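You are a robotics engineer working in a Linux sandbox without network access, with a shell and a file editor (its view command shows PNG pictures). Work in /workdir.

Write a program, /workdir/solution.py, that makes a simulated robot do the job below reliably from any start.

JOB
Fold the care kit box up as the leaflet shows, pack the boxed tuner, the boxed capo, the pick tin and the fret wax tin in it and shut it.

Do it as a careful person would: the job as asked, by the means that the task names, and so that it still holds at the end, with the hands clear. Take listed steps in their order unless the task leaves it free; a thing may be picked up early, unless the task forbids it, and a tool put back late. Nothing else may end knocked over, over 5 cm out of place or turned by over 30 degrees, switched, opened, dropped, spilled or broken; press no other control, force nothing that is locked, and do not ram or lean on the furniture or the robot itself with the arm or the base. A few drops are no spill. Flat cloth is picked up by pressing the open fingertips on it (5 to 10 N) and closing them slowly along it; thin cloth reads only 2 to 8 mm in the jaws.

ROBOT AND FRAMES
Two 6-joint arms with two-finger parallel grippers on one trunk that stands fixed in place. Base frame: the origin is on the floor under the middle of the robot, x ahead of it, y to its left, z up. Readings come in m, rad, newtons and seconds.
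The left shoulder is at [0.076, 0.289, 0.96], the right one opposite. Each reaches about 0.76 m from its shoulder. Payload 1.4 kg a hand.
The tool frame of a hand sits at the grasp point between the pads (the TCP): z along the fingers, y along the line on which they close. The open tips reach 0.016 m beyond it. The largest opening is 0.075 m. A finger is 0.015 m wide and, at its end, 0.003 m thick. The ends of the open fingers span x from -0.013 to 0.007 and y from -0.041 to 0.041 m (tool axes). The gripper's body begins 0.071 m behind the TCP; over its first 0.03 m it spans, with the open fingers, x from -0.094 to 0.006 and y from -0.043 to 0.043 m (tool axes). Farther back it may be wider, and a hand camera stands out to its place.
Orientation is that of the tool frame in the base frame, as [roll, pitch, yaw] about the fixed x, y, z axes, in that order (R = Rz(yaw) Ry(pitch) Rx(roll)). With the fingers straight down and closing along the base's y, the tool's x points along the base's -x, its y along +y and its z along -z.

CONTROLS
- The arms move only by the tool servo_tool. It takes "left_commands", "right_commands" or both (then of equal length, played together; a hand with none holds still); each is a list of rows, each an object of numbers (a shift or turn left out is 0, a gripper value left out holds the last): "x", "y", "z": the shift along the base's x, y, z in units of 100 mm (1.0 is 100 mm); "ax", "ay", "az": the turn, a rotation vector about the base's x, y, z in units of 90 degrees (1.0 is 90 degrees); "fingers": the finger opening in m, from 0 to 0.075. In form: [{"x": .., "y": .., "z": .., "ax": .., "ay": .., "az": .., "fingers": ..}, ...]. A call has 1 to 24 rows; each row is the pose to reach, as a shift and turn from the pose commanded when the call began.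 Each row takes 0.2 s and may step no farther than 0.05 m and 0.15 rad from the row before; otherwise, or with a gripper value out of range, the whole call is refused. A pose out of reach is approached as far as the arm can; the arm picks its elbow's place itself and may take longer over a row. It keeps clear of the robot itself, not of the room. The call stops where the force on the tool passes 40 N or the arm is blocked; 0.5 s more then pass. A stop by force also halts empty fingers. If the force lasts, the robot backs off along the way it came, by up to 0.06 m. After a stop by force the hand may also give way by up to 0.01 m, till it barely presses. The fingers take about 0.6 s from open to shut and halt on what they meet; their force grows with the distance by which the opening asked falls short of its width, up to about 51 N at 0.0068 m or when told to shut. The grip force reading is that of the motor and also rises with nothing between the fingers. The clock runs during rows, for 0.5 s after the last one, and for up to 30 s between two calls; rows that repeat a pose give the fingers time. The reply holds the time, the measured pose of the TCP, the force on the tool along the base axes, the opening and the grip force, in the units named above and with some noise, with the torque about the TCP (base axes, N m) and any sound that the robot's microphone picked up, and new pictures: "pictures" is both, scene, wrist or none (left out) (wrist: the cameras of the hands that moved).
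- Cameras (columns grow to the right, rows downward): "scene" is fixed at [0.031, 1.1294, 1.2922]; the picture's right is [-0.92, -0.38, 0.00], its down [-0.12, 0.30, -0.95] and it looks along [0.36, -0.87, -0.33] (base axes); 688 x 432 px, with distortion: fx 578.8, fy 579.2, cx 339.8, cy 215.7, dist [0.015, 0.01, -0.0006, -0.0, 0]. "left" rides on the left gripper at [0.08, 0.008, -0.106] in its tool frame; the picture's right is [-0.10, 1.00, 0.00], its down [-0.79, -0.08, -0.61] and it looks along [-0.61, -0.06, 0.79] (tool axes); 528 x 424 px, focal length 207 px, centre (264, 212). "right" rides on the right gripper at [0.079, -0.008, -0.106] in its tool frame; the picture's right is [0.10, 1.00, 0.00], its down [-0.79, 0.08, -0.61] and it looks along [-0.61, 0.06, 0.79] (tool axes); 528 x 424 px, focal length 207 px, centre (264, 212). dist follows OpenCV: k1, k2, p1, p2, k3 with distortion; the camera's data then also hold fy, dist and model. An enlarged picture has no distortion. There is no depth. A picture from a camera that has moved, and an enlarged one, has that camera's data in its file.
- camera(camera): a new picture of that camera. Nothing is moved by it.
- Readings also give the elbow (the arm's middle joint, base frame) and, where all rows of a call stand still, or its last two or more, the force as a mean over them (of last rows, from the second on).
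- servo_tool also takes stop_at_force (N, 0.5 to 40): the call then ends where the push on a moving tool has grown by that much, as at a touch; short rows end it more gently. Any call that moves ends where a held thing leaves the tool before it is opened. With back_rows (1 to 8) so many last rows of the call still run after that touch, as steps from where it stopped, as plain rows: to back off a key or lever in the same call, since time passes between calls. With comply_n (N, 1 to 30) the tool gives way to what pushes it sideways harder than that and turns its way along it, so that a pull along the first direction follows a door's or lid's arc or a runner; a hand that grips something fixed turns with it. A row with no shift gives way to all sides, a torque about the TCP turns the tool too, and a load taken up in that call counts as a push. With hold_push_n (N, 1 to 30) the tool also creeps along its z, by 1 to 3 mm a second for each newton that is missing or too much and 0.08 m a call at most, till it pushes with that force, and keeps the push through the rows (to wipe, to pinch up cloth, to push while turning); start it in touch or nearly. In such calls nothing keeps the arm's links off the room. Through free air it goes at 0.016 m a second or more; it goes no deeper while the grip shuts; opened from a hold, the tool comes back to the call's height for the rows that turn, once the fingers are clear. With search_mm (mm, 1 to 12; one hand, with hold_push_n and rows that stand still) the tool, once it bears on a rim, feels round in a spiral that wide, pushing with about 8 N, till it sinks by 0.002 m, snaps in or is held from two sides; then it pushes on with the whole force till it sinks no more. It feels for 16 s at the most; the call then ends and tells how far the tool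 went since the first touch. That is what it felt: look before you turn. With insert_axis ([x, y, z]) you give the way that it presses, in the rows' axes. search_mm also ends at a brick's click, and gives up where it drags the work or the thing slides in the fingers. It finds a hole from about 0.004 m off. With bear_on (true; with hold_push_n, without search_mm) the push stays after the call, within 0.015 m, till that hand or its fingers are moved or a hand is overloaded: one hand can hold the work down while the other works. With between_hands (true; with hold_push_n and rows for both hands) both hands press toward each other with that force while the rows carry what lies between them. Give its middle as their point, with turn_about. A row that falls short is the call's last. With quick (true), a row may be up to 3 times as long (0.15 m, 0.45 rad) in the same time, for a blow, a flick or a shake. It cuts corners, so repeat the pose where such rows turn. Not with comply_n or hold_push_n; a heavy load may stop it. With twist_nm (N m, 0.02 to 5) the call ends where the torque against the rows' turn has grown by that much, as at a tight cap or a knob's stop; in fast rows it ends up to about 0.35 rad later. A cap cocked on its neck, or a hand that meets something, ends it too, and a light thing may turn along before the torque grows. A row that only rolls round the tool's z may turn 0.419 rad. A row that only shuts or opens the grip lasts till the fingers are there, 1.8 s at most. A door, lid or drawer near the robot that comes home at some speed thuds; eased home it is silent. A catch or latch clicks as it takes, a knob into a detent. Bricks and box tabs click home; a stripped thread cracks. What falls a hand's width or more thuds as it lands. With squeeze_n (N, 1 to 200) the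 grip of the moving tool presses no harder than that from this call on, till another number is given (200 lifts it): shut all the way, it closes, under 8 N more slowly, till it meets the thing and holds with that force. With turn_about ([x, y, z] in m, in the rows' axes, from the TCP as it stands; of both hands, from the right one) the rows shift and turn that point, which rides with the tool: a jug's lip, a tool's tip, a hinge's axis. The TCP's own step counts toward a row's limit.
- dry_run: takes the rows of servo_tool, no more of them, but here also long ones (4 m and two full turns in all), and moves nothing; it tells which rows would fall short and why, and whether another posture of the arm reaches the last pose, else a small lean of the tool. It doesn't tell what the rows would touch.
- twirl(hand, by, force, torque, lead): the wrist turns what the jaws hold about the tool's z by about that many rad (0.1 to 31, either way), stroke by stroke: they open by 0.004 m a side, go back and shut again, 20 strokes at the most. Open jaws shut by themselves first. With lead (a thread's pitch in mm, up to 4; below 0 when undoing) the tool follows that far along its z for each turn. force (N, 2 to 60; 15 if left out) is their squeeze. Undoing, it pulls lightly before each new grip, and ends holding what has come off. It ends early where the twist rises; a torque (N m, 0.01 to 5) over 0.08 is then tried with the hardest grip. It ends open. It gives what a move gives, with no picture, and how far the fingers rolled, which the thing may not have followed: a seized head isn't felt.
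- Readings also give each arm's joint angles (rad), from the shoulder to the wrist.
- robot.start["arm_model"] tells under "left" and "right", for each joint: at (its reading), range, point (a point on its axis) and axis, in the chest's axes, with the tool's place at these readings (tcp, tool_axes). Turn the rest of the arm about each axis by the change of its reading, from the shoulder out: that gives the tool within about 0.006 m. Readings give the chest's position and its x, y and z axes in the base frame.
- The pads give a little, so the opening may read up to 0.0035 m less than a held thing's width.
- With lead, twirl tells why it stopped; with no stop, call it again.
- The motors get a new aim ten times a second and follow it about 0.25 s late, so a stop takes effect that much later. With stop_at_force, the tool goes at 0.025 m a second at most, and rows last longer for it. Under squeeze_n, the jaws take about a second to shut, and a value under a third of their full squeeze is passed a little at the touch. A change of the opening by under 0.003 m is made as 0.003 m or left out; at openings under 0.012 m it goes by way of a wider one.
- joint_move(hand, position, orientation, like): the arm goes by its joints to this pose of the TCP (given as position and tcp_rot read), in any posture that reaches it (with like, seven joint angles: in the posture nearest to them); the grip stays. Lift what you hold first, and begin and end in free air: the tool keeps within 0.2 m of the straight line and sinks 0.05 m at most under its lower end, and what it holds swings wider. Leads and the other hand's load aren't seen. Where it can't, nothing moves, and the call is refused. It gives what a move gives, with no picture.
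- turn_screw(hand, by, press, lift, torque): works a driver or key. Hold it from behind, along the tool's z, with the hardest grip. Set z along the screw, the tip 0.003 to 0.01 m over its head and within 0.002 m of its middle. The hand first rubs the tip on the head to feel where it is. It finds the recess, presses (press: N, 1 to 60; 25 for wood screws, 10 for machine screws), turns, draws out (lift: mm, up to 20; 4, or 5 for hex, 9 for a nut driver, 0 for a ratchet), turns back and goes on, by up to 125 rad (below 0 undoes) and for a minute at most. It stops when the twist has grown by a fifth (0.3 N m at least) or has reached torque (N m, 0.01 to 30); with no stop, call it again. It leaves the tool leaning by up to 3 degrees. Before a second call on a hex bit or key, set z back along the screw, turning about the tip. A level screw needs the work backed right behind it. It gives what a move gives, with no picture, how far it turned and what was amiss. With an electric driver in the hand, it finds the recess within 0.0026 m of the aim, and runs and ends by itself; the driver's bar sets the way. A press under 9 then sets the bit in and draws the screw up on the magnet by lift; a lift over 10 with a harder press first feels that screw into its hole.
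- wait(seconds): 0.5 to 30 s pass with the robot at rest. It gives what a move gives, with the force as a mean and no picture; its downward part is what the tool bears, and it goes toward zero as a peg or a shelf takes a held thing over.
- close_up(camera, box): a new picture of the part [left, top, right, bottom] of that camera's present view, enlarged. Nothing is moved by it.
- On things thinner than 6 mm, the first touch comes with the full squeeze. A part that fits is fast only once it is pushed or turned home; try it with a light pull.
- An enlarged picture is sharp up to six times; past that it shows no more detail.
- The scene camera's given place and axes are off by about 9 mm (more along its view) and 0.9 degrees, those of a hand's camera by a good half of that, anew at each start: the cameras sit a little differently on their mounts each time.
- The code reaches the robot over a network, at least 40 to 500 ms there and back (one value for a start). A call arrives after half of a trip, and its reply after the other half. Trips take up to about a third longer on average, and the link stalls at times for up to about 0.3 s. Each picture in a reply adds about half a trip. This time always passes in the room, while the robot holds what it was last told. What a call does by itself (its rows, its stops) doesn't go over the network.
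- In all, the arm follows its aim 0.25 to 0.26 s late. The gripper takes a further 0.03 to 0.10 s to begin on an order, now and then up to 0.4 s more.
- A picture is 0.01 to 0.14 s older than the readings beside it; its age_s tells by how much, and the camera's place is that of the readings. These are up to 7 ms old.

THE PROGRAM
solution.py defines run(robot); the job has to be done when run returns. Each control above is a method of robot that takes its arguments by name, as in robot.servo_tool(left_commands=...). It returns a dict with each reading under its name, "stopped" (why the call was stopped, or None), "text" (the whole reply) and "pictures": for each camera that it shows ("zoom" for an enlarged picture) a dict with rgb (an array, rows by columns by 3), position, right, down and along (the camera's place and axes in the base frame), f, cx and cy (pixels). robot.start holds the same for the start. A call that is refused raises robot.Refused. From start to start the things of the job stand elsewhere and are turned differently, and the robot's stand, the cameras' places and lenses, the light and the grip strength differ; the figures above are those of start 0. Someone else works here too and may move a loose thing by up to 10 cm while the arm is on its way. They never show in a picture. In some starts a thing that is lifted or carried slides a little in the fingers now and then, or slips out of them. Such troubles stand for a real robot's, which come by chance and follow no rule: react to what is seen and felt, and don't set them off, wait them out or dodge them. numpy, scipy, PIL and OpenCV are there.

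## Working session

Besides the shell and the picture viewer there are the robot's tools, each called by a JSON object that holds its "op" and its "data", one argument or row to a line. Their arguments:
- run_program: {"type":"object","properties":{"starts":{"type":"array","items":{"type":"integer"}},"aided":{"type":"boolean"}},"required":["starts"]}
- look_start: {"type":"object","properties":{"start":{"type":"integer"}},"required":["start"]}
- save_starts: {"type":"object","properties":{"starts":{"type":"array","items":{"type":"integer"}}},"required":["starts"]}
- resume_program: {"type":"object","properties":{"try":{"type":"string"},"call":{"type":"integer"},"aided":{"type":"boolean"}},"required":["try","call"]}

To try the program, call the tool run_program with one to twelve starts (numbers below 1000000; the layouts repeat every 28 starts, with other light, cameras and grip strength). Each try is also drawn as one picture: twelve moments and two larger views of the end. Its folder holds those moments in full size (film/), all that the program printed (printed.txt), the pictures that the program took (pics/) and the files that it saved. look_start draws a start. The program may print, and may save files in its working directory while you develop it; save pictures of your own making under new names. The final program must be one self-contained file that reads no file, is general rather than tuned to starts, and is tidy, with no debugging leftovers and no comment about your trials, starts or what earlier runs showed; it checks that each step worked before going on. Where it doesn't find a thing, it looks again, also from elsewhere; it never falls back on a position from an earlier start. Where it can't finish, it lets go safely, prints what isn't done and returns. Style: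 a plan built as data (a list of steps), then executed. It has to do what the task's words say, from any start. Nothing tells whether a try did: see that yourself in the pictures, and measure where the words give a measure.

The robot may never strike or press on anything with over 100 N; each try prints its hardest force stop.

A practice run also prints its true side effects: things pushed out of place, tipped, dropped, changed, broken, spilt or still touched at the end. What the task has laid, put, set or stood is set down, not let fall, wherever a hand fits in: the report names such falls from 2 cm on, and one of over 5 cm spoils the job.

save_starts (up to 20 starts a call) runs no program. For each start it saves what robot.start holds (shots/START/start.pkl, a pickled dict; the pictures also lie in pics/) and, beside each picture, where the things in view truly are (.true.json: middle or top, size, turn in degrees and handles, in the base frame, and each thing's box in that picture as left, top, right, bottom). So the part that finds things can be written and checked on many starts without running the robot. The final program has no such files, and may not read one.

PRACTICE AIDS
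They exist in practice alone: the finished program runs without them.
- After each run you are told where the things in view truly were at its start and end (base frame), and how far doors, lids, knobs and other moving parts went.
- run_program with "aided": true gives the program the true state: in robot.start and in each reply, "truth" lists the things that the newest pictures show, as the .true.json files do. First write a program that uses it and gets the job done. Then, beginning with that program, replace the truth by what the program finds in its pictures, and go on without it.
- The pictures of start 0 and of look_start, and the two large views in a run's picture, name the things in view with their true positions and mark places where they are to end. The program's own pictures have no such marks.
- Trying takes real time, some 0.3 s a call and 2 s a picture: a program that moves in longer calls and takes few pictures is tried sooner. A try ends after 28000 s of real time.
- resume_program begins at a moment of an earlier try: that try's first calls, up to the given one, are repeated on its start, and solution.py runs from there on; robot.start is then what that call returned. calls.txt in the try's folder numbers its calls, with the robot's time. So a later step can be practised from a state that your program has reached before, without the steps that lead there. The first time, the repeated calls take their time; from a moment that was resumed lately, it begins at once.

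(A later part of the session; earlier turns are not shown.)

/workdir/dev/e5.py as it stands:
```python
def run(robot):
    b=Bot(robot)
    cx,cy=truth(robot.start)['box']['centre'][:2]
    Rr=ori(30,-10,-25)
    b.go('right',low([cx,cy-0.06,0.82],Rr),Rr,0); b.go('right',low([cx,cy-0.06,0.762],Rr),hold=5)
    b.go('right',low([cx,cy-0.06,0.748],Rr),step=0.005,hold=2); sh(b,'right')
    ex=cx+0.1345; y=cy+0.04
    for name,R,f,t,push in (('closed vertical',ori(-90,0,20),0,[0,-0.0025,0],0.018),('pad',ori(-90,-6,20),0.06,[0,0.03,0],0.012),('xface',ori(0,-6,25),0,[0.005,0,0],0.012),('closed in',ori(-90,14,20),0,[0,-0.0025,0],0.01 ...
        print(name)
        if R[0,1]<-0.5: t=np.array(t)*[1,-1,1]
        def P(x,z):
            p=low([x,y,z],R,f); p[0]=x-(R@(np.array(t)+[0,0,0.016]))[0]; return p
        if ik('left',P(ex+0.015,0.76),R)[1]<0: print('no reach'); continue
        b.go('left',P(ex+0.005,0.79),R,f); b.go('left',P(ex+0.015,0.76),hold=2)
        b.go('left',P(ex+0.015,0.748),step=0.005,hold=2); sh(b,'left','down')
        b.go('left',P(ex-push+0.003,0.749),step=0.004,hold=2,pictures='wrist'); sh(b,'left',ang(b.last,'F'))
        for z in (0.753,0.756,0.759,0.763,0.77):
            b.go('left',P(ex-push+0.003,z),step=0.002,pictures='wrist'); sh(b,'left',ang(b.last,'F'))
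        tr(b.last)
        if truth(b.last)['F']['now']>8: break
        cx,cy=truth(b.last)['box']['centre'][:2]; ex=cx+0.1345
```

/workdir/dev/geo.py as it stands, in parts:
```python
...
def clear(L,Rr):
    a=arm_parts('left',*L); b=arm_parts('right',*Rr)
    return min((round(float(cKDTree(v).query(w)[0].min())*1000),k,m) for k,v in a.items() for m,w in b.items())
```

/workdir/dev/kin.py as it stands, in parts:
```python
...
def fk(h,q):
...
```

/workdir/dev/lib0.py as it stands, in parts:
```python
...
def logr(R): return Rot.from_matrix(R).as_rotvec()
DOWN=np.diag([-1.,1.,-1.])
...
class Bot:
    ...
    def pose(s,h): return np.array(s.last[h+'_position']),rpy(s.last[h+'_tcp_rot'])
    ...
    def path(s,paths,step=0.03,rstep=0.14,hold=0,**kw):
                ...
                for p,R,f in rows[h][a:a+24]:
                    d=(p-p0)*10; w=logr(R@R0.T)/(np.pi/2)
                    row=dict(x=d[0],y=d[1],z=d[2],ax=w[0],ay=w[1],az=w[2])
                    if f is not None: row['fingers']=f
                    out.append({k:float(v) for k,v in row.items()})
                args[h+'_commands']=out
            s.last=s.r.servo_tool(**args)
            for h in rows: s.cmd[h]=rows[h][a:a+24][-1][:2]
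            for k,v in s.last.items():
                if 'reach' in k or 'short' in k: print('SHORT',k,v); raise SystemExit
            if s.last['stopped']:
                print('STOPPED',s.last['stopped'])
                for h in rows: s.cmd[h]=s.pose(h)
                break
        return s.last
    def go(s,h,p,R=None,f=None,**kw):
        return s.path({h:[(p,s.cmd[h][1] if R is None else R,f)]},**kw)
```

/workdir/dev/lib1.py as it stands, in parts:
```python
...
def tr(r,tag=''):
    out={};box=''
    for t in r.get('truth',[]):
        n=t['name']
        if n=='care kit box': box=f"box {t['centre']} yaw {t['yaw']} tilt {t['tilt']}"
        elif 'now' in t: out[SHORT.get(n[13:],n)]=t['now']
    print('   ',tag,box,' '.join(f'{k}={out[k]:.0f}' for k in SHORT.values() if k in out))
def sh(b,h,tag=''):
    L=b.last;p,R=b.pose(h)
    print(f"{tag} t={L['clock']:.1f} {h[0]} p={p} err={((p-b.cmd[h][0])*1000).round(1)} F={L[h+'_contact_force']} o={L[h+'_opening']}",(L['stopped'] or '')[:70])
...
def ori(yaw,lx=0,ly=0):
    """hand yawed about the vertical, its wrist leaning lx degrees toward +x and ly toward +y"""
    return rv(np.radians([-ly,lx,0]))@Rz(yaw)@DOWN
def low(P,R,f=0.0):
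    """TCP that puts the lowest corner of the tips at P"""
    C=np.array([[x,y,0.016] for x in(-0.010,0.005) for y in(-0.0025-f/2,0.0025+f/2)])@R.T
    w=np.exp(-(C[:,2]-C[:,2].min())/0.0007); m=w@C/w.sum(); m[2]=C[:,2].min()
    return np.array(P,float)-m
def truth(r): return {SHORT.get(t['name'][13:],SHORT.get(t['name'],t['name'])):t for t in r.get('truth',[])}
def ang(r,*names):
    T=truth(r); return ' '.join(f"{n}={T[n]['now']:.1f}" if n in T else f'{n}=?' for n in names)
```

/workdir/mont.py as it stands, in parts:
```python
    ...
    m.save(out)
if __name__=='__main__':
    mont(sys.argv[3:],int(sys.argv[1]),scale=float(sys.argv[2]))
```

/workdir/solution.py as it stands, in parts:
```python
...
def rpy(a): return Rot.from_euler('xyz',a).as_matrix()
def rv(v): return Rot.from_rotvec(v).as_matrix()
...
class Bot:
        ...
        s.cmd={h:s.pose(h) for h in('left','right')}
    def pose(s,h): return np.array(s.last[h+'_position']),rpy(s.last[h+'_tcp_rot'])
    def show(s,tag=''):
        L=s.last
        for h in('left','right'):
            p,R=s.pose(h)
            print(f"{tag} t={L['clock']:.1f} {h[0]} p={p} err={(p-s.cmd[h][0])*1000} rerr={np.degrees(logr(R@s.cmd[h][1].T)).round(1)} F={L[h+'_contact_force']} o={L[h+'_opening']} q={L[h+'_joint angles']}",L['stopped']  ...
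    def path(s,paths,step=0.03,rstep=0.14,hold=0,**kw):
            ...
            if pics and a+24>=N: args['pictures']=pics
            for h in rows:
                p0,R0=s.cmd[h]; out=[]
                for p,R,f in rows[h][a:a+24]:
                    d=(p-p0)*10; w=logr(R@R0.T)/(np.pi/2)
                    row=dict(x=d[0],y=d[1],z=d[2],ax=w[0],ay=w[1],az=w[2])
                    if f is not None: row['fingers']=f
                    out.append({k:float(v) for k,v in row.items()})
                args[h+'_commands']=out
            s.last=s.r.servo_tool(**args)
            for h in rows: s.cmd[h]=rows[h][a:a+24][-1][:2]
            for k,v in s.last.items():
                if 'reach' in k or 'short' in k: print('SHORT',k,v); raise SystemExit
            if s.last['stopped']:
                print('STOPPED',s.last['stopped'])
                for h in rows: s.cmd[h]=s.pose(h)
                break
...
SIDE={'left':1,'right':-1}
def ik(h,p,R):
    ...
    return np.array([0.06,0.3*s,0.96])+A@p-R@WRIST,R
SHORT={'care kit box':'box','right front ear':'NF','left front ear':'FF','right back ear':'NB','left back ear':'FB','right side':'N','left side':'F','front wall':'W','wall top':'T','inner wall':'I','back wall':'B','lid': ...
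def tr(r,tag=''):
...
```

```bash
cd /workdir; cat > dev/mock.py <<'E'
import sys,pickle,json,glob,io,contextlib,runpy
for f in('lib0','kin','lib1','geo'): exec(open(f'/workdir/dev/{f}.py').read())
class Mock:
    class Refused(Exception): pass
    def __init__(s,n):
        s.start=pickle.load(open(f'/workdir/shots/{n}/start.pkl','rb')); d={}
        for f in glob.glob(f'/workdir/shots/{n}/pics/*.true.json'):
            for t in json.load(open(f))['things']: d[t['name']]=t
        for k in SHORT:
            if k!='care kit box': d.setdefault('care kit box '+k,{'name':'care kit box '+k,'now':0.0})
        s.start['truth']=list(d.values()); s.st=dict(s.start); s.n=0
        s.c={h:[np.array(s.st[h+'_position']),rpy(s.st[h+'_tcp_rot']),0.075] for h in SIDE}
    def servo_tool(s,**k):
        s.n+=1; c0={h:list(v) for h,v in s.c.items()}; N=max(len(k.get(h+'_commands',[])) for h in SIDE); worst=(999,); m=(9,)
        for i in range(N):
            for h in SIDE:
                if h+'_commands' in k:
                    r=k[h+'_commands'][i]
                    s.c[h]=[c0[h][0]+np.array([r.get(a,0) for a in'xyz'])/10,rv(np.array([r.get('a'+a,0) for a in'xyz'])*np.pi/2)@c0[h][1],r.get('fingers',s.c[h][2])]
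                    q,g=ik(h,*s.c[h][:2])
                    if g<m[0]: m=(round(float(g),2),h,i,q.round(2))
            if i%2==0 or i==N-1: worst=min(worst,clear(s.c['left'],s.c['right'])+(i,))
        if worst[0]<25 or m[0]<0.05: sys.stderr.write(f'call {s.n} line {[f.f_lineno for f in (sys._getframe(2),sys._getframe(3))]} clear {worst} ik {m}\n')
        return s.reply()
    def reply(s,**k):
        for h in SIDE:
            s.st[h+'_position']=list(s.c[h][0]); s.st[h+'_tcp_rot']=list(Rot.from_matrix(s.c[h][1]).as_euler('xyz')); s.st[h+'_opening']=s.c[h][2]
        return dict(s.st)
    wait=camera=close_up=reply
if __name__=='__main__':
    m=Mock(int(sys.argv[1]))
    with contextlib.redirect_stdout(io.StringIO()): runpy.run_path('/workdir/solution.py')['run'](m)
    print('calls',m.n)
E
python3 dev/mock.py 8 2>&1 | head -20
```

```text
call 7 line [63, 129] clear (21, 'body', 'f+', 8) ik (0.6, 'left', 0, array([ 0.37,  0.99,  1.21,  0.81,  1.25, -1.18]))
call 8 line [63, 131] clear (22, 'body', 'f+', 0) ik (0.81, 'left', 2, array([ 0.39,  0.88,  1.4 ,  0.73,  1.25, -1.16]))
call 9 line [63, 131] clear (23, 'body', 'f+', 0) ik (0.8, 'left', 1, array([ 0.39,  0.88,  1.39,  0.74,  1.25, -1.16]))
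call 10 line [63, 131] clear (24, 'body', 'f+', 0) ik (0.79, 'left', 1, array([ 0.39,  0.87,  1.39,  0.74,  1.25, -1.16]))
call 13 line [63, 127] clear (8, 'f-', 'body', 0) ik (0.91, 'left', 0, array([ 0.41,  0.68,  1.59,  0.62,  1.3 , -1.12]))
call 14 line [63, 127] clear (5, 'f-', 'f+', 2) ik (0.93, 'left', 3, array([ 0.41,  0.77,  1.57,  0.56,  1.29, -1.13]))
call 15 line [63, 128] clear (4, 'f-', 'f+', 0) ik (0.93, 'left', 4, array([ 0.41,  0.79,  1.58,  0.53,  1.29, -1.13]))
call 16 line [63, 129] clear (2, 'body', 'body', 6) ik (0.93, 'left', 0, array([ 0.41,  0.78,  1.6 ,  0.52,  1.29, -1.13]))
call 17 line [63, 131] clear (1, 'body', 'body', 2) ik (0.95, 'left', 0, array([ 0.43,  0.72,  1.71,  0.46,  1.3 , -1.11]))
call 18 line [63, 131] clear (1, 'body', 'body', 0) ik (0.95, 'left', 0, array([ 0.43,  0.71,  1.71,  0.48,  1.3 , -1.11]))
call 19 line [63, 131] clear (1, 'f-', 'body', 0) ik (0.95, 'left', 0, array([ 0.43,  0.7 ,  1.71,  0.49,  1.3 , -1.11]))
call 20 line [63, 131] clear (0, 'body', 'body', 2) ik (0.95, 'left', 0, array([ 0.43,  0.7 ,  1.7 ,  0.49,  1.3 , -1.11]))
call 21 line [63, 131] clear (1, 'body', 'body', 0) ik (0.95, 'left', 0, array([ 0.43,  0.69,  1.7 ,  0.51,  1.3 , -1.11]))
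call 22 line [63, 127] clear (13, 'body', 'body', 0) ik (0.6, 'left', 11, array([0.24, 0.94, 1.21, 0.78, 1.17, 0.28]))
calls 30
```

```bash
cd /workdir; cat > /tmp/t.py <<'E'
for f in('lib0','kin','lib1','geo'): exec(open(f'/workdir/dev/{f}.py').read())
cx,cy=0.363,0.07
Rr=ori(30,-10,-25); Rt=(low([cx,cy-0.06,0.756],Rr),Rr,0)
R=ori(-90,0,20); p1=low([cx+0.14,cy+0.04,0.79],R); p0=np.array([0.2999,0.1434,1.0069])
w=logr(R@DOWN.T); k=max(int(np.ceil(np.linalg.norm(p1-p0)/0.03)),int(np.ceil(np.linalg.norm(w)/0.14)))
for j in range(1,k+1):
    L=(p0+(p1-p0)*j/k,rv(w*j/k)@DOWN,0); print(j,L[0],clear(L,Rt),ik('left',*L[:2])[0])
E
python3 /tmp/t.py; cat runs/009*/calls.txt
```

```text
1 [0.3168 0.1407 0.9902] (102, 'body', 'arm') [0.4968 0.2437 1.5067 1.3609 1.5596 0.3675]
2 [0.3337 0.138  0.9735] (84, 'body', 'arm') [0.4889 0.2851 1.5169 1.281  1.5442 0.2307]
3 [0.3507 0.1352 0.9569] (68, 'body', 'arm') [0.4804 0.3289 1.5226 1.2056 1.5248 0.0937]
4 [0.3676 0.1325 0.9402] (54, 'body', 'arm') [ 0.4712  0.3754  1.5231  1.1356  1.5017 -0.0436]
5 [0.3845 0.1298 0.9235] (43, 'body', 'arm') [ 0.4613  0.425   1.5178  1.072   1.4753 -0.1813]
6 [0.4014 0.1271 0.9068] (35, 'body', 'arm') [ 0.4505  0.478   1.5058  1.0157  1.4461 -0.3196]
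7 [0.4184 0.1244 0.8901] (30, 'body', 'arm') [ 0.4391  0.5346  1.4861  0.9678  1.4146 -0.4588]
8 [0.4353 0.1217 0.8735] (27, 'body', 'arm') [ 0.427   0.5953  1.4575  0.9294  1.3815 -0.599 ]
9 [0.4522 0.1189 0.8568] (27, 'body', 'arm') [ 0.4142  0.6605  1.4187  0.9018  1.3475 -0.7405]
10 [0.4692 0.1162 0.8401] (34, 'body', 'arm') [ 0.401   0.7308  1.3681  0.8863  1.3131 -0.8836]
11 [0.4861 0.1135 0.8234] (43, 'body', 'arm') [ 0.3874  0.8069  1.3034  0.8843  1.2793 -1.0285]
12 [0.503  0.1108 0.8067] (49, 'body', 'body') [ 0.3736  0.8901  1.2216  0.8978  1.2467 -1.1755]
1 2.2 s servo_tool
2 4.1 s servo_tool
3 5.7 s servo_tool
4 7.6 s servo_tool
```

```bash
cd /workdir; sed -i 's/Rr=ori(30,-10,-25)/Rr=ori(70,-20,-35)/; s/y=cy+0.04/y=cy+0.06/; s/ori(-90,0,20)/ori(-90,0,30)/; s/ori(-90,-6,20)/ori(-90,-6,30)/; s/ori(-90,14,20)/ori(-90,14,30)/; s/\[cx,cy-0.06,/[cx-0.02,cy-0.06,/g' dev/e5.py; ./mk e5; python3 dev/mock.py 8 2>&1 | head
```

```text
calls 39
```

{"op": "run_program", "data": {
  "starts": [8],
  "aided": true
}}

```text
start 8: the program ran to its end; ended at 61 s after 39 calls; force stops 0; side effects: care box is still touched; picture: runs/010_start8/film.png
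truly, at the start (base frame, m): care kit box middle [0.363, 0.07, 0.754], turned -180.0 degrees; boxed tuner middle [0.394, 0.38, 0.764], turned 10.0 degrees; care kit box inside top [0.363, 0.069, 0.756], turned -180.0 degrees; boxed capo middle [0.293, 0.299, 0.762], turned 104.0 degrees; pick tin middle [0.47, -0.313, 0.761], turned -131.0 degrees; fret wax tin middle [0.283, -0.338, 0.762], turned -48.0 degrees; care kit box right front ear middle [0.252, 0.172, 0.754], turned to -0.0 degrees (shut 90.0, open 0.0); care kit box front wall middle [0.362, 0.171, 0.754], turned to -0.0 degrees (shut 90.0, open 0.0); care kit box right side middle [0.252, 0.07, 0.754], turned to 0.0 degrees (shut 90.0, open 0.0); care kit box wall top middle [0.362, 0.199, 0.754], turned to -0.0 degrees (shut 90.0, open 0.0); care kit box right lid wing middle [0.264, -0.13, 0.754], turned to 0.0 degrees (shut 90.0, open 0.0); care kit box right back ear middle [0.253, -0.031, 0.754], turned to 0.0 degrees (shut 90.0, open 0.0); care kit box inner wall middle [0.362, 0.225, 0.754], turned to 0.0 degrees (shut 90.0, open 0.0); packing board middle [0.363, 0.024, 0.746], turned -90.0 degrees; care kit box lid middle [0.364, -0.126, 0.754], turned to 0.0 degrees (shut 90.0, open 0.0); care kit box back wall middle [0.364, -0.03, 0.754], turned to -0.0 degrees (shut 90.0, open 0.0)
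truly, at the end (base frame, m): care kit box middle [0.365, 0.085, 0.754], turned -176.0 degrees; boxed tuner middle [0.394, 0.38, 0.764], turned 10.0 degrees; care kit box inside top [0.365, 0.083, 0.756], turned -176.0 degrees; boxed capo middle [0.293, 0.299, 0.762], turned 104.0 degrees; fret wax tin middle [0.283, -0.338, 0.762], turned -48.0 degrees; packing board middle [0.363, 0.024, 0.746], turned -90.0 degrees; care kit box back wall middle [0.373, -0.015, 0.754], turned to 0.0 degrees (shut 90.0, open 0.0); care kit box left side middle [0.475, 0.094, 0.755], turned to 0.5 degrees (shut 90.0, open 0.0); care kit box left front ear middle [0.467, 0.196, 0.755], turned to -0.0 degrees (shut 90.0, open 0.0); care kit box right back ear middle [0.263, -0.023, 0.755], turned to 0.9 degrees (shut 90.0, open 0.0); care kit box right side middle [0.255, 0.076, 0.755], turned to 0.1 degrees (shut 90.0, open 0.0); care kit box lid middle [0.38, -0.111, 0.754], turned to -0.0 degrees (shut 90.0, open 0.0); care kit box left back ear middle [0.483, -0.006, 0.755], turned to 0.7 degrees (shut 90.0, open 0.0); care kit box front wall middle [0.357, 0.186, 0.755], turned to 0.0 degrees (shut 90.0, open 0.0); care kit box right lid wing middle [0.281, -0.121, 0.755], turned to 0.0 degrees (shut 90.0, open 0.0); care kit box wall top middle [0.355, 0.213, 0.755], turned to -0.0 degrees (shut 90.0, open 0.0)
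truly, parts that move: care kit box right front ear turns from 90 (shut) to 0 (open) degrees: -0 at the start, -0 to -0 on the way, -0 at the end; care kit box front wall turns from 90 (shut) to 0 (open) degrees: -0 at the start, -0 to -0 on the way, 0 at the end; care kit box right side turns from 90 (shut) to 0 (open) degrees: 0 at the start, 0 to 0.1 on the way, 0.1 at the end; care kit box wall top turns from 90 (shut) to 0 (open) degrees: -0 at the start, -0 to -0 on the way, -0 at the end; care kit box right lid wing turns from 90 (shut) to 0 (open) degrees: 0 at the start, 0 to 0 on the way, 0 at the end; care kit box right back ear turns from 90 (shut) to 0 (open) degrees: 0 at the start, 0 to 0.9 on the way, 0.9 at the end; care kit box inner wall turns from 90 (shut) to 0 (open) degrees: 0 at the start, 0 to 0 on the way, 0 at the end; care kit box lid turns from 90 (shut) to 0 (open) degrees: 0 at the start, -0.1 to 0 on the way, -0 at the end
 
F=0.0 t=17.6 l p=[0.4853 0.1347 0.7721] err=[ 0.3  1.  -3.3] F=[0.2, 0.5, -2.3] o=0.0 
F=0.0 t=18.8 l p=[0.485  0.136  0.7765] err=[ 0.   2.3 -2.9] F=[1.1, -0.2, -2.8] o=0.0 
F=0.0 t=20.2 l p=[0.4857 0.1349 0.7831] err=[ 0.7  1.2 -3.3] F=[0.0, -0.3, -2.8] o=0.0 
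     box [0.367, 0.083, 0.754] yaw -177.0 tilt 0 FF=-0 NB=0 FB=0 N=0 F=0 W=0 T=-0 B=0 L=-0
pad
down t=24.4 l p=[0.4834 0.1344 0.7697] err=[-1.7 -0.1  2.2] F=[-0.9, 0.2, 3.8] o=0.0598 
F=0.0 t=26.8 l p=[0.4693 0.1332 0.7703] err=[ 8.2 -1.3  1.8] F=[4.9, -0.4, -0.3] o=0.0596 
F=0.0 t=28.0 l p=[0.4626 0.133  0.7717] err=[ 1.5 -1.5 -0.8] F=[2.8, -0.1, -3.0] o=0.0598 
F=0.0 t=29.0 l p=[0.4618 0.1335 0.7742] err=[ 0.7 -1.  -1.3] F=[2.0, 0.1, -2.2] o=0.0598 
F=0.0 t=30.0 l p=[0.461  0.1333 0.7762] err=[-0.1 -1.2 -2.3] F=[0.3, 0.5, -2.2] o=0.0598 
F=0.0 t=31.2 l p=[0.4616 0.1338 0.7801] err=[ 0.5 -0.7 -2.4] F=[1.6, 0.2, -3.4] o=0.0598 
F=0.0 t=32.6 l p=[0.461  0.1352 0.7874] err=[-0.1  0.7 -2.1] F=[-0.4, 0.3, -2.7] o=0.0598 
     box [0.367, 0.083, 0.754] yaw -177.0 tilt 0 FF=-0 NB=0 FB=0 N=0 F=0 W=0 T=-0 B=0 L=-0
xface
down t=38.5 l p=[0.5184 0.1332 0.767 ] err=[-1.5 -1.6  3. ] F=[-0.8, -0.1, 1.6] o=0.0 
F=0.0 t=40.8 l p=[0.5057 0.132  0.7655] err=[ 9.8 -2.8  0.5] F=[8.1, -0.7, 0.1] o=0.0 
F=0.5 t=42.0 l p=[0.5043 0.1339 0.7664] err=[ 8.4 -0.9 -2.6] F=[4.2, -0.2, -2.2] o=0.0 
F=2.4 t=43.0 l p=[0.5032 0.1348 0.7687] err=[ 7.3  0.  -3.3] F=[4.9, -0.3, -3.5] o=0.0 
F=3.5 t=44.0 l p=[0.5031 0.1354 0.7711] err=[ 7.2  0.6 -3.9] F=[2.0, -0.4, -4.1] o=0.0 
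F=0.9 t=45.2 l p=[0.4977 0.1361 0.7755] err=[ 1.8  1.3 -3.5] F=[0.1, -1.0, -2.3] o=0.0 
F=0.9 t=46.5 l p=[0.4975 0.1363 0.7825] err=[ 1.6  1.5 -3.5] F=[0.6, -0.6, -2.7] o=0.0 
     box [0.365, 0.085, 0.754] yaw -176.0 tilt 0 FF=-0 NB=1 FB=1 N=0 F=1 W=0 B=0 L=-0 NW=0
closed in
down t=52.3 l p=[0.5179 0.1337 0.7715] err=[-2.7  0.   7. ] F=[-3.4, 1.2, 7.2] o=0.0 
F=0.9 t=54.7 l p=[0.5069 0.1342 0.7697] err=[10.3  0.5  4.2] F=[-3.3, 3.4, 7.0] o=0.0 
F=0.9 t=55.9 l p=[0.5063 0.1338 0.7707] err=[9.7 0.1 1.2] F=[0.1, 1.4, 1.7] o=0.0 
F=0.9 t=57.0 l p=[0.5063 0.1331 0.7719] err=[ 9.7 -0.6 -0.6] F=[0.9, 0.3, 0.2] o=0.0 
F=0.9 t=58.0 l p=[0.5064 0.1332 0.7724] err=[ 9.8 -0.5 -3.1] F=[8.6, -1.2, -2.4] o=0.0 
F=0.5 t=59.1 l p=[0.5027 0.1343 0.7757] err=[ 6.1  0.6 -3.8] F=[1.6, -0.1, -3.0] o=0.0 
F=0.5 t=60.5 l p=[0.4972 0.1351 0.7828] err=[ 0.6  1.4 -3.7] F=[0.3, 0.5, -2.5] o=0.0 
     box [0.365, 0.085, 0.754] yaw -176.0 tilt 0 FF=-0 NB=1 FB=1 N=0 F=0 W=0 B=0 L=-0 NW=0
```

```bash
cd /workdir; python3 - <<'E'
s=open('dev/lib0.py').read()
s=s.replace("""            for k,v in s.last.items():
""","""            open('log.jsonl','a').write(json.dumps({**{k:v for k,v in s.last.items() if k not in('pictures','text')},'cmd':{h:[list(s.cmd[h][0]),s.cmd[h][1].tolist()] for h in s.cmd}})+'\\n')
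            for k,v in s.last.items():
""")
open('dev/lib0.py','w').write(s)
E
cat > dev/e6.py <<'E'
def run(robot):
    b=Bot(robot)
    cx,cy=truth(robot.start)['box']['centre'][:2]
    Rr=ori(60,-10,-20)
    H=np.array([cx-0.02,cy-0.06,0])
    b.go('right',low(H+[0,0,0.82],Rr),Rr,0); b.go('right',low(H+[0,0,0.762],Rr),hold=5)
    ex=cx+0.1345; y=cy+0.06
    R=ori(0,-4,30); t=np.array([0.005,0,0.016])
    def P(x,z):
        p=low([x,y,z],R); p[0]=x-(R@t)[0]; return p
    b.go('left',P(ex+0.005,0.79),R,0); b.go('left',P(ex+0.012,0.76),hold=2)
    b.go('right',low(H+[0.005,0.005,0.746],Rr),step=0.005,hold=2); sh(b,'right')
    b.go('left',P(ex+0.012,0.746),step=0.005,hold=2); sh(b,'left','down')
    b.go('left',P(ex-0.02,0.747),step=0.008,hold=1); sh(b,'left')
    b.go('left',P(ex-0.024,0.768),step=0.007,pictures='wrist'); sh(b,'left',ang(b.last,'F')); tr(b.last)
    b.go('left',P(ex-0.022,0.774),step=0.007,pictures='wrist'); sh(b,'left',ang(b.last,'F'))
    b.go('left',P(ex-0.03,0.778),step=0.007,pictures='wrist'); sh(b,'left',ang(b.last,'F'))
    for x in (0.10,0.087,0.075,0.065,0.055,0.045):
        b.go('left',P(cx+x,0.778),step=0.007,hold=2,pictures='wrist'); sh(b,'left',ang(b.last,'F','FF','FB'))
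        b.go('left',P(cx+0.14,0.778),step=0.02,pictures='wrist'); tr(b.last,'released')
    b.go('left',P(cx+0.14,0.778),hold=20,pictures='both'); tr(b.last,'later')
E
./mk e6; python3 dev/mock.py 8 2>&1 | head; rm -f log.jsonl
```

```text
calls 23
```

{"op": "run_program", "data": {
  "starts": [8],
  "aided": true
}}

```text
start 8: the program ran to its end; ended at 47 s after 23 calls; force stops 0; side effects: care box is still touched; picture: runs/011_start8/film.png
truly, at the start (base frame, m): care kit box middle [0.363, 0.07, 0.754], turned -180.0 degrees; boxed tuner middle [0.394, 0.38, 0.764], turned 10.0 degrees; care kit box inside top [0.363, 0.069, 0.756], turned -180.0 degrees; boxed capo middle [0.293, 0.299, 0.762], turned 104.0 degrees; pick tin middle [0.47, -0.313, 0.761], turned -131.0 degrees; fret wax tin middle [0.283, -0.338, 0.762], turned -48.0 degrees; care kit box right front ear middle [0.252, 0.172, 0.754], turned to -0.0 degrees (shut 90.0, open 0.0); care kit box front wall middle [0.362, 0.171, 0.754], turned to -0.0 degrees (shut 90.0, open 0.0); care kit box right side middle [0.252, 0.07, 0.754], turned to 0.0 degrees (shut 90.0, open 0.0); care kit box wall top middle [0.362, 0.199, 0.754], turned to -0.0 degrees (shut 90.0, open 0.0); care kit box right lid wing middle [0.264, -0.13, 0.754], turned to 0.0 degrees (shut 90.0, open 0.0); care kit box right back ear middle [0.253, -0.031, 0.754], turned to 0.0 degrees (shut 90.0, open 0.0); care kit box inner wall middle [0.362, 0.225, 0.754], turned to 0.0 degrees (shut 90.0, open 0.0); packing board middle [0.363, 0.024, 0.746], turned -90.0 degrees; care kit box lid middle [0.364, -0.126, 0.754], turned to 0.0 degrees (shut 90.0, open 0.0); care kit box back wall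 middle [0.364, -0.03, 0.754], turned to -0.0 degrees (shut 90.0, open 0.0)
truly, at the end (base frame, m): care kit box middle [0.367, 0.076, 0.754], turned -179.0 degrees; boxed tuner middle [0.394, 0.38, 0.764], turned 10.0 degrees; care kit box inside top [0.367, 0.074, 0.756], turned -179.0 degrees; boxed capo middle [0.293, 0.299, 0.762], turned 104.0 degrees; fret wax tin middle [0.283, -0.338, 0.762], turned -48.0 degrees; packing board middle [0.364, 0.024, 0.746], turned -90.0 degrees; care kit box back wall middle [0.368, -0.025, 0.755], turned to 0.3 degrees (shut 90.0, open 0.0); care kit box left front ear middle [0.476, 0.18, 0.755], turned to -0.0 degrees (shut 90.0, open 0.0); care kit box left side middle [0.478, 0.078, 0.755], turned to 0.3 degrees (shut 90.0, open 0.0); care kit box right back ear middle [0.258, -0.025, 0.755], turned to 0.6 degrees (shut 90.0, open 0.0); care kit box right side middle [0.256, 0.075, 0.755], turned to 0.2 degrees (shut 90.0, open 0.0); care kit box lid middle [0.369, -0.12, 0.755], turned to -0.3 degrees (shut 90.0, open 0.0); care kit box left back ear middle [0.479, -0.023, 0.755], turned to 0.4 degrees (shut 90.0, open 0.0); care kit box front wall middle [0.366, 0.177, 0.755], turned to 0.0 degrees (shut 90.0, open 0.0); care kit box right lid wing middle [0.269, -0.124, 0.755], turned to -0.0 degrees (shut 90.0, open 0.0); care kit box wall top middle [0.365, 0.204, 0.755], turned to -0.0 degrees (shut 90.0, open 0.0)
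truly, parts that move: care kit box right front ear turns from 90 (shut) to 0 (open) degrees: -0 at the start, -0 to -0 on the way, -0 at the end; care kit box front wall turns from 90 (shut) to 0 (open) degrees: -0 at the start, -0 to -0 on the way, 0 at the end; care kit box right side turns from 90 (shut) to 0 (open) degrees: 0 at the start, 0 to 0.2 on the way, 0.2 at the end; care kit box wall top turns from 90 (shut) to 0 (open) degrees: -0 at the start, -0 to -0 on the way, -0 at the end; care kit box right lid wing turns from 90 (shut) to 0 (open) degrees: 0 at the start, 0 to 0 on the way, -0 at the end; care kit box right back ear turns from 90 (shut) to 0 (open) degrees: 0 at the start, 0 to 0.6 on the way, 0.6 at the end; care kit box inner wall turns from 90 (shut) to 0 (open) degrees: 0 at the start, 0 to 0 on the way, -0 at the end; care kit box lid turns from 90 (shut) to 0 (open) degrees: 0 at the start, -0.3 to 0 on the way, -0.3 at the end
 t=9.8 r p=[0.3424 0.0062 0.7713] err=[-5.  -7.4  8.5] F=[-5.5, -7.1, 26.9] o=0.0 
down t=11.3 l p=[0.51   0.134  0.7668] err=[-3.4 -2.   5.4] F=[-7.3, 2.2, 7.1] o=0.0 
 t=13.1 l p=[0.502  0.1337 0.7641] err=[20.6 -2.3  1.7] F=[8.3, 0.4, 1.0] o=0.0 
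F=0.3 t=14.4 l p=[0.4796 0.1373 0.7806] err=[ 2.2  1.3 -2.8] F=[2.7, 0.2, -2.8] o=0.0 
     box [0.363, 0.072, 0.754] yaw -179.0 tilt 0 FF=-0 NB=0 FB=0 N=0 F=0 W=0 T=-0 B=0 L=-0
F=0.3 t=15.2 l p=[0.4802 0.137  0.7855] err=[ 0.8  1.  -3.9] F=[1.4, -0.4, -2.2] o=0.0 
F=0.3 t=16.2 l p=[0.4708 0.1375 0.7906] err=[-0.6  1.5 -2.8] F=[5.8, -0.2, -2.1] o=0.0 
F=0.3 FF=-0.0 FB=0.4 t=17.4 l p=[0.4647 0.1379 0.7919] err=[-2.2  1.9 -1.5] F=[5.1, -0.1, -1.6] o=0.0 
    released box [0.364, 0.072, 0.754] yaw -179.0 tilt 0 FF=-0 NB=0 FB=0 N=0 F=0 W=0 B=0 L=-0 NW=-0
F=0.3 FF=-0.0 FB=? t=21.0 l p=[0.4528 0.1391 0.7913] err=[-1.1  3.1 -2.1] F=[4.9, -0.1, -1.6] o=0.0 
    released box [0.364, 0.073, 0.754] yaw -179.0 tilt 0 FF=-0 NB=0 FB=0 N=0 F=0 W=0 B=0 L=-0 NW=-0
F=0.3 FF=-0.0 FB=? t=25.1 l p=[0.4396 0.1388 0.791 ] err=[-2.3  2.8 -2.4] F=[5.5, -0.8, -3.2] o=0.0 
    released box [0.365, 0.074, 0.754] yaw -179.0 tilt 0 FF=-0 NB=1 FB=0 N=0 F=0 W=0 B=0 L=-0 NW=-0
F=0.3 FF=-0.0 FB=? t=29.7 l p=[0.4298 0.1363 0.7912] err=[-2.1  0.3 -2.2] F=[4.6, 0.3, -3.0] o=0.0 
    released box [0.365, 0.074, 0.754] yaw -179.0 tilt 0 FF=-0 NB=1 FB=0 N=0 F=0 W=0 B=0 L=-0 NW=-0
F=0.3 FF=-0.0 FB=? t=34.7 l p=[0.42   0.1375 0.7907] err=[-1.9  1.5 -2.7] F=[4.4, 0.4, -1.6] o=0.0 
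    released box [0.366, 0.075, 0.754] yaw -179.0 tilt 0 FF=-0 NB=1 FB=0 N=0 F=0 W=0 B=0 L=-0 NW=-0
F=0.3 FF=-0.0 FB=? t=40.1 l p=[0.4102 0.1365 0.7922] err=[-1.7  0.5 -1.2] F=[5.0, 0.8, -1.8] o=0.0 
    released box [0.366, 0.076, 0.754] yaw -179.0 tilt 0 FF=-0 NB=1 FB=0 N=0 F=0 W=0 B=0 L=-0 NW=-0
    later box [0.367, 0.076, 0.754] yaw -179.0 tilt 0 FF=-0 NB=1 FB=0 N=0 F=0 W=0 B=0 L=-0 NW=-0
```

```bash
cd /workdir; ls runs/011*/; cat >> dev/kin.py <<'E'
def jac(h,q):
    p,R=fk(h,q); J=np.zeros((6,6))
    for i in range(6):
        d=np.zeros(6); d[i]=1e-5; p2,R2=fk(h,q+d); J[:3,i]=(p2-p)/1e-5; J[3:,i]=logr(R2@R.T)/1e-5
    return J
E
cat > /tmp/t.py <<'E'
for f in('lib0','kin','lib1','geo'): exec(open(f'/workdir/dev/{f}.py').read())
import glob
L=[json.loads(l) for l in open(glob.glob('/workdir/runs/011*/**/log.jsonl',recursive=True)[0])]
for i,l in enumerate(L[:12]):
  for h in SIDE:
    if (h=='left' and i<2) or (h=='right' and i not in(1,4,8)): continue
    q=np.delete(l[h+'_joint angles'],2); qc=ik(h,l['cmd'][h][0],np.array(l['cmd'][h][1]))[0]
    tau=jac(h,q).T@np.r_[l[h+'_contact_force'],l[h+'_torque']]
    print(i,h[0],((q-qc)*1000).round(0),tau.round(2))
E
python3 /tmp/t.py
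```

```text
calls.txt
film
film.png
log.jsonl
pics
printed.txt
solution.py
1 r [  0. -11.   8.   6.  13.  10.] [-0.02 -0.31 -0.03  0.14  0.02  0.1 ]
2 l [  2. -12.  25.  -1.  21.  13.] [ 0.76  0.75  1.57  1.2  -0.18  0.1 ]
3 l [  3. -12.  17.   1.   7.   9.] [ 1.12  0.51  1.97  1.7  -0.32  0.06]
4 l [  3. -10.  17.   1.   7.   9.] [ 0.85  0.89  1.74  1.31 -0.18  0.06]
4 r [ -1. -28.  -2.  62.  12.  10.] [-0.36 -8.88 -2.71  1.17  0.03  0.09]
5 l [  1.  -6.  -0.  22. -16.   9.] [ 0.18 -1.78  0.83  1.67 -0.57  0.09]
6 l [ -4.   1.  -9. -79.  -2.  -1.] [-1.58 -2.09 -3.12 -1.84  0.34 -0.02]
7 l [-1.  8. -6. -5.  7. -3.] [-0.5   0.69 -0.32 -0.61  0.42 -0.11]
8 l [-0.  7. -2. -7.  7. -2.] [-0.02  0.62 -0.07 -0.39  0.25 -0.11]
8 r [ -1. -26.  -4.  59.   6.  10.] [ 0.14 -9.3  -3.5   0.73 -0.21  0.12]
9 l [-0.  9. -6.  8.  7. -6.] [-0.87 -0.08 -1.49 -1.25  0.47 -0.03]
10 l [-0.  3. -4. 15.  6. -8.] [-0.79 -0.16 -1.36 -1.08  0.41 -0.03]
11 l [  0.  -6.   2. -18.   9.   7.] [ 0.95  0.88  1.75  1.24 -0.2   0.04]
```

```bash
cd /workdir; cat > dev/e7.py <<'E'
def run(robot):
    b=Bot(robot)
    cx,cy=truth(robot.start)['box']['centre'][:2]
    Rr=ori(45,-20,-20); Rl=ori(-45,-20,20)
    A=np.array([cx,cy-0.16,0]); B=np.array([cx,cy+0.05,0])
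    def both(d,**k): b.path({'right':[(low(A+d,Rr),Rr,0)],'left':[(low(B+d,Rl),Rl,0)]},**k)
    both([0,0,0.82]); both([0,0,0.762],hold=3); both([0,0,0.749],step=0.005,hold=1); sh(b,'left');sh(b,'right')
    both([-0.075,0,0.749],step=0.01,hold=2,pictures='wrist'); sh(b,'left');sh(b,'right'); tr(b.last)
    both([-0.06,0,0.80],pictures='wrist'); tr(b.last)
    cx,cy=truth(b.last)['box']['centre'][:2]
    Rr=ori(60,0,-30); H=np.array([cx+0.0,cy-0.06,0])
    R=ori(-90,-40,15); f=0.0
    ex=cx-0.1345; y=cy+0.04
    def P(x,z): return low([x,y,z],R)
    b.go('left',P(ex-0.015,0.82),R,0)
    b.go('right',low(H+[0,0,0.79],Rr),Rr,0); b.go('right',low(H+[0,0,0.762],Rr),hold=3)
    b.go('left',P(ex-0.015,0.741),hold=2); sh(b,'left')
    b.go('right',low(H+[0.0,0.0,0.749],Rr),step=0.005,hold=2); sh(b,'right')
    b.go('left',P(ex+0.012,0.741),step=0.006,hold=2,pictures='both'); sh(b,'left',ang(b.last,'N'))
    for x,z in ((0.012,0.755),(0.014,0.762),(0.018,0.772),(0.03,0.775),(0.045,0.775),(0.06,0.775),(0.07,0.775),(0.08,0.775)):
        b.go('left',P(ex+x,z),step=0.007,hold=2,pictures='wrist'); sh(b,'left',ang(b.last,'N','NF','NB'))
        b.go('left',P(ex+0.006,0.745 if x<0.04 else 0.76),step=0.02,pictures='wrist'); print('    released',ang(b.last,'N'))
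    b.go('left',b.cmd['left'][0],hold=20,pictures='both'); tr(b.last,'later')
E
./mk e7; python3 dev/mock.py 7 2>&1 | head; rm -f log.jsonl
```

```text
calls 28
```

{"op": "run_program", "data": {
  "starts": [7],
  "aided": true
}}

```text
start 7: the program ran to its end; ended at 65 s after 28 calls; force stops 4, the hardest at 62 N; side effects: care box is still touched; picture: runs/012_start7/film.png
truly, at the start (base frame, m): care kit box middle [0.481, 0.061, 0.754], turned -180.0 degrees; boxed tuner middle [0.593, 0.363, 0.764], turned 142.0 degrees; care kit box inside top [0.481, 0.059, 0.756], turned -180.0 degrees; boxed capo middle [0.369, 0.361, 0.762], turned 16.0 degrees; pick tin middle [0.595, -0.301, 0.761], turned -121.0 degrees; fret wax tin middle [0.357, -0.326, 0.762], turned 81.0 degrees; care kit box right lid wing middle [0.383, -0.139, 0.754], turned to 0.0 degrees (shut 90.0, open 0.0); care kit box right back ear middle [0.372, -0.04, 0.754], turned to 0.0 degrees (shut 90.0, open 0.0); care kit box lid middle [0.483, -0.136, 0.754], turned to 0.0 degrees (shut 90.0, open 0.0); care kit box back wall middle [0.482, -0.04, 0.754], turned to -0.0 degrees (shut 90.0, open 0.0); care kit box right side middle [0.371, 0.06, 0.754], turned to 0.0 degrees (shut 90.0, open 0.0); care kit box lid flap middle [0.483, -0.227, 0.754], turned to 0.0 degrees (shut 90.0, open 0.0); red plug middle [0.325, 0.663, 0.747], turned 13.0 degrees; packing board middle [0.482, 0.014, 0.746], turned -90.0 degrees; red plug middle [0.365, 0.663, 0.747], turned 171.0 degrees; yellow plug middle [0.395, 0.663, 0.747], turned 119.0 degrees
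truly, at the end (base frame, m): care kit box middle [0.464, 0.06, 0.754], turned 176.0 degrees; boxed tuner middle [0.593, 0.363, 0.764], turned 142.0 degrees; care kit box inside top [0.464, 0.059, 0.756], turned 176.0 degrees; boxed capo middle [0.369, 0.361, 0.762], turned 16.0 degrees; pick tin middle [0.595, -0.301, 0.761], turned -121.0 degrees; fret wax tin middle [0.357, -0.326, 0.762], turned 81.0 degrees; care kit box back wall middle [0.457, -0.04, 0.754], turned to 0.0 degrees (shut 90.0, open 0.0); packing board middle [0.482, 0.014, 0.746], turned -90.0 degrees; care kit box right side middle [0.353, 0.068, 0.754], turned to 0.0 degrees (shut 90.0, open 0.0); care kit box right front ear middle [0.36, 0.17, 0.755], turned to 1.0 degrees (shut 90.0, open 0.0); care kit box right back ear middle [0.347, -0.032, 0.755], turned to 1.2 degrees (shut 90.0, open 0.0); care kit box left back ear middle [0.567, -0.047, 0.755], turned to 1.1 degrees (shut 90.0, open 0.0); care kit box lid middle [0.451, -0.135, 0.754], turned to -0.0 degrees (shut 90.0, open 0.0); care kit box left side middle [0.574, 0.053, 0.755], turned to 0.1 degrees (shut 90.0, open 0.0); care kit box right lid wing middle [0.35, -0.132, 0.755], turned to 0.2 degrees (shut 90.0, open 0.0); care kit box front wall middle [0.47, 0.161, 0.755], turned to 0.0 degrees (shut 90.0, open 0.0)
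truly, parts that move: care kit box right lid wing turns from 90 (shut) to 0 (open) degrees: 0 at the start, 0 to 0.2 on the way, 0.2 at the end; care kit box right back ear turns from 90 (shut) to 0 (open) degrees: 0 at the start, 0 to 1.3 on the way, 1.2 at the end; care kit box lid turns from 90 (shut) to 0 (open) degrees: 0 at the start, 0 to 0.1 on the way, -0 at the end; care kit box back wall turns from 90 (shut) to 0 (open) degrees: -0 at the start, -0.1 to -0 on the way, 0 at the end; care kit box right side turns from 90 (shut) to 0 (open) degrees: 0 at the start, -0.2 to 1.2 on the way, 0 at the end; care kit box lid flap turns from 90 (shut) to 0 (open) degrees: 0 at the start, 0 to 0.1 on the way, 0.1 at the end; care kit box front wall turns from 90 (shut) to 0 (open) degrees: -0 at the start, -0 to 0.1 on the way, 0 at the end; care kit box wall top turns from 90 (shut) to 0 (open) degrees: -0 at the start, -0 to -0 on the way, 0 at the end
=[-6.9, -4.5, 25.3] o=0.0 
 t=10.5 l p=[0.4269 0.1101 0.7751] err=[23.1 -3.1  9.6] F=[3.4, 1.4, 4.2] o=0.0 
 t=10.5 r p=[ 0.4345 -0.0948  0.78  ] err=[30.7  6.4 14.5] F=[6.4, -1.1, 6.2] o=0.0 
     box [0.45, 0.064, 0.754] yaw -179.0 tilt 0 NF=0 N=0 W=0 T=0 I=0 B=-0 L=0 NW=0 FW=0
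     box [0.445, 0.063, 0.755] yaw -179.0 tilt 0 NF=0 NB=0 N=0 W=0 T=0 I=0 B=-0 L=0 LF=0 NW=0
STOPPED stopped in row 5 (left hand): the force on the tool passed its limit at 40 N (the readings are from after the stop); the commanded pose is now the measured one
 t=19.7 l p=[0.2819 0.1134 0.7574] err=[0. 0. 0.] F=[-0.2, -0.4, -3.0] o=0.0 stopped in row 5 (left hand): the force on the tool passed its limit a
 t=21.7 r p=[ 0.4443 -0.0023  0.7758] err=[-1.7 -1.8 10.2] F=[-3.8, -4.7, 13.5] o=0.0 
STOPPED stopped in row 6 (left hand): the force on the tool passed its limit at 62 N (the readings are from after the stop); the commanded pose is now the measured one
N=0.0 t=23.6 l p=[0.2924 0.1094 0.755 ] err=[0. 0. 0.] F=[-9.8, -2.2, 12.1] o=0.0 stopped in row 6 (left hand): the force on the tool passed its limit a
N=0.0 NF=0.1 NB=0.0 t=26.0 l p=[0.2957 0.109  0.7574] err=[-18.1   6.7 -12.1] F=[-16.0, 0.1, 5.4] o=0.0 
STOPPED stopped in row 1 (left hand): the force on the tool passed its limit at 46 N (the readings are from after the stop); the commanded pose is now the measured one
    released N=0.0
N=0.0 NF=0.1 NB=0.0 t=29.9 l p=[0.2968 0.1083 0.7618] err=[-19.    6.  -14.7] F=[-6.1, -0.7, -7.5] o=0.0 
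STOPPED stopped in row 1 (left hand): the force on the tool passed its limit at 40 N (the readings are from after the stop); the commanded pose is now the measured one
    released N=0.0
N=1.2 NF=0.0 NB=1.3 t=33.9 l p=[0.3166 0.1046 0.7841] err=[-3.2  2.3 -2.4] F=[-0.8, -0.4, -2.0] o=0.0 
    released N=-0.2
N=-0.0 NF=1.0 NB=1.3 t=37.9 l p=[0.3323 0.1031 0.7895] err=[ 0.5  0.8 -0. ] F=[-0.5, -0.2, -2.5] o=0.0 
    released N=-0.2
N=-0.0 NF=1.0 NB=1.3 t=42.3 l p=[0.3479 0.1032 0.7901] err=[1.1 0.9 0.6] F=[0.1, -0.4, -3.6] o=0.0 
    released N=-0.0
N=-0.0 NF=1.0 NB=1.3 t=47.1 l p=[0.3634 0.1024 0.7922] err=[1.6 0.1 2.7] F=[-2.9, 2.2, 1.0] o=0.0 
    released N=-0.0
N=0.0 NF=1.0 NB=1.2 t=52.2 l p=[0.3735 0.1024 0.7919] err=[1.7 0.1 2.4] F=[-3.0, 2.0, 1.1] o=0.0 
    released N=0.0
N=0.0 NF=1.0 NB=1.2 t=57.6 l p=[0.3844 0.1022 0.792 ] err=[ 2.6 -0.1  2.5] F=[-1.6, 1.3, 0.2] o=0.0 
    released N=0.0
    later box [0.464, 0.06, 0.754] yaw 176.0 tilt 0 NF=1 NB=1 FB=1 N=0 F=0 W=0 B=0 L=-0 NW=0
```

```bash
cd /workdir; cat >> dev/lib1.py <<'E'
def fix(b,tg,n=1,axes=(1,1,1),hold=1):
    """shift the commands by what the measured poses lack of the targets"""
    for i in range(n):
        b.path({h:[(b.cmd[h][0]+(np.array(p)-b.pose(h)[0])*axes,b.cmd[h][1],None)] for h,p in tg.items()},hold=hold)
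def touch(b,h,depth=0.02,force=6):
    p,R=b.cmd[h]; off=p-b.pose(h)[0]
    r=b.r.servo_tool(**{h+'_commands':[dict(z=-10*depth*(i+1)/6) for i in range(6)]},stop_at_force=force); b.last=r
    if r['stopped']: b.cmd[h]=(np.array([p[0],p[1],b.pose(h)[0][2]]),R)
    else: b.cmd[h]=(p-[0,0,depth],R)
    return b.pose(h)[0][2] if r['stopped'] else None
def rel(b,d,**k): return b.path({h:[(b.cmd[h][0]+v,b.cmd[h][1],None)] for h,v in d.items()},**k)
E
cat > dev/e7.py <<'E'
def run(robot):
    b=Bot(robot)
    cx,cy=truth(robot.start)['box']['centre'][:2]
    Rr=ori(45,-15,-15); Rl=ori(-45,-15,15)
    A=np.array([cx,cy-0.16,0]); B=np.array([cx,cy+0.05,0])
    def both(d,**k): b.path({'right':[(low(A+d,Rr),Rr,0)],'left':[(low(B+d,Rl),Rl,0)]},**k)
    both([0,0,0.82]); both([0,0,0.768],hold=3)
    for h in SIDE: print(touch(b,h),b.last['stopped']); sh(b,h)
    rel(b,{h:[0,0,-0.002] for h in SIDE},hold=1); sh(b,'left');sh(b,'right')
    rel(b,{h:[-0.075,0,0] for h in SIDE},step=0.01,hold=2,pictures='wrist'); sh(b,'left');sh(b,'right'); tr(b.last)
    rel(b,{h:[0.005,0,0.04] for h in SIDE},pictures='wrist'); tr(b.last)
    T=truth(b.last); cx,cy=T['box']['centre'][:2]
    Rr=ori(60,0,-30); H=np.array([cx+0.0,cy-0.06,0])
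    R=ori(-90,-40,15); f=0.0
    ex=cx-0.1345; y=cy+0.04
    def P(x,z): return low([x,y,z],R)
    b.go('left',P(ex-0.015,0.82),R,0)
    b.go('right',low(H+[0,0,0.79],Rr),Rr,0); b.go('right',low(H+[0,0,0.768],Rr),hold=3); print(touch(b,'right'))
    b.go('left',P(ex-0.015,0.755),hold=2); z=touch(b,'left'); dz=z-P(0,0.74)[2]; print('dz',dz)
    def P(x,z): return low([x,y,z+dz],R)
    rel(b,{'right':[0,0,-0.006]},hold=1); sh(b,'right')
    b.go('left',P(ex+0.012,0.743),step=0.006,hold=2,pictures='both'); sh(b,'left',ang(b.last,'N'))
    for x,z in ((0.012,0.755),(0.014,0.762),(0.018,0.772),(0.03,0.775),(0.045,0.775),(0.06,0.775),(0.07,0.775),(0.08,0.775)):
        b.go('left',P(ex+x,z),step=0.007,hold=2,pictures='wrist'); sh(b,'left',ang(b.last,'N','NF','NB'))
        b.go('left',P(ex+0.006,0.745 if x<0.04 else 0.76),step=0.02,pictures='wrist'); print('    released',ang(b.last,'N'))
    b.go('left',b.cmd['left'][0],hold=20,pictures='both'); tr(b.last,'later')
E
./mk e7; rm -f log.jsonl
```

```text
(no output)
```

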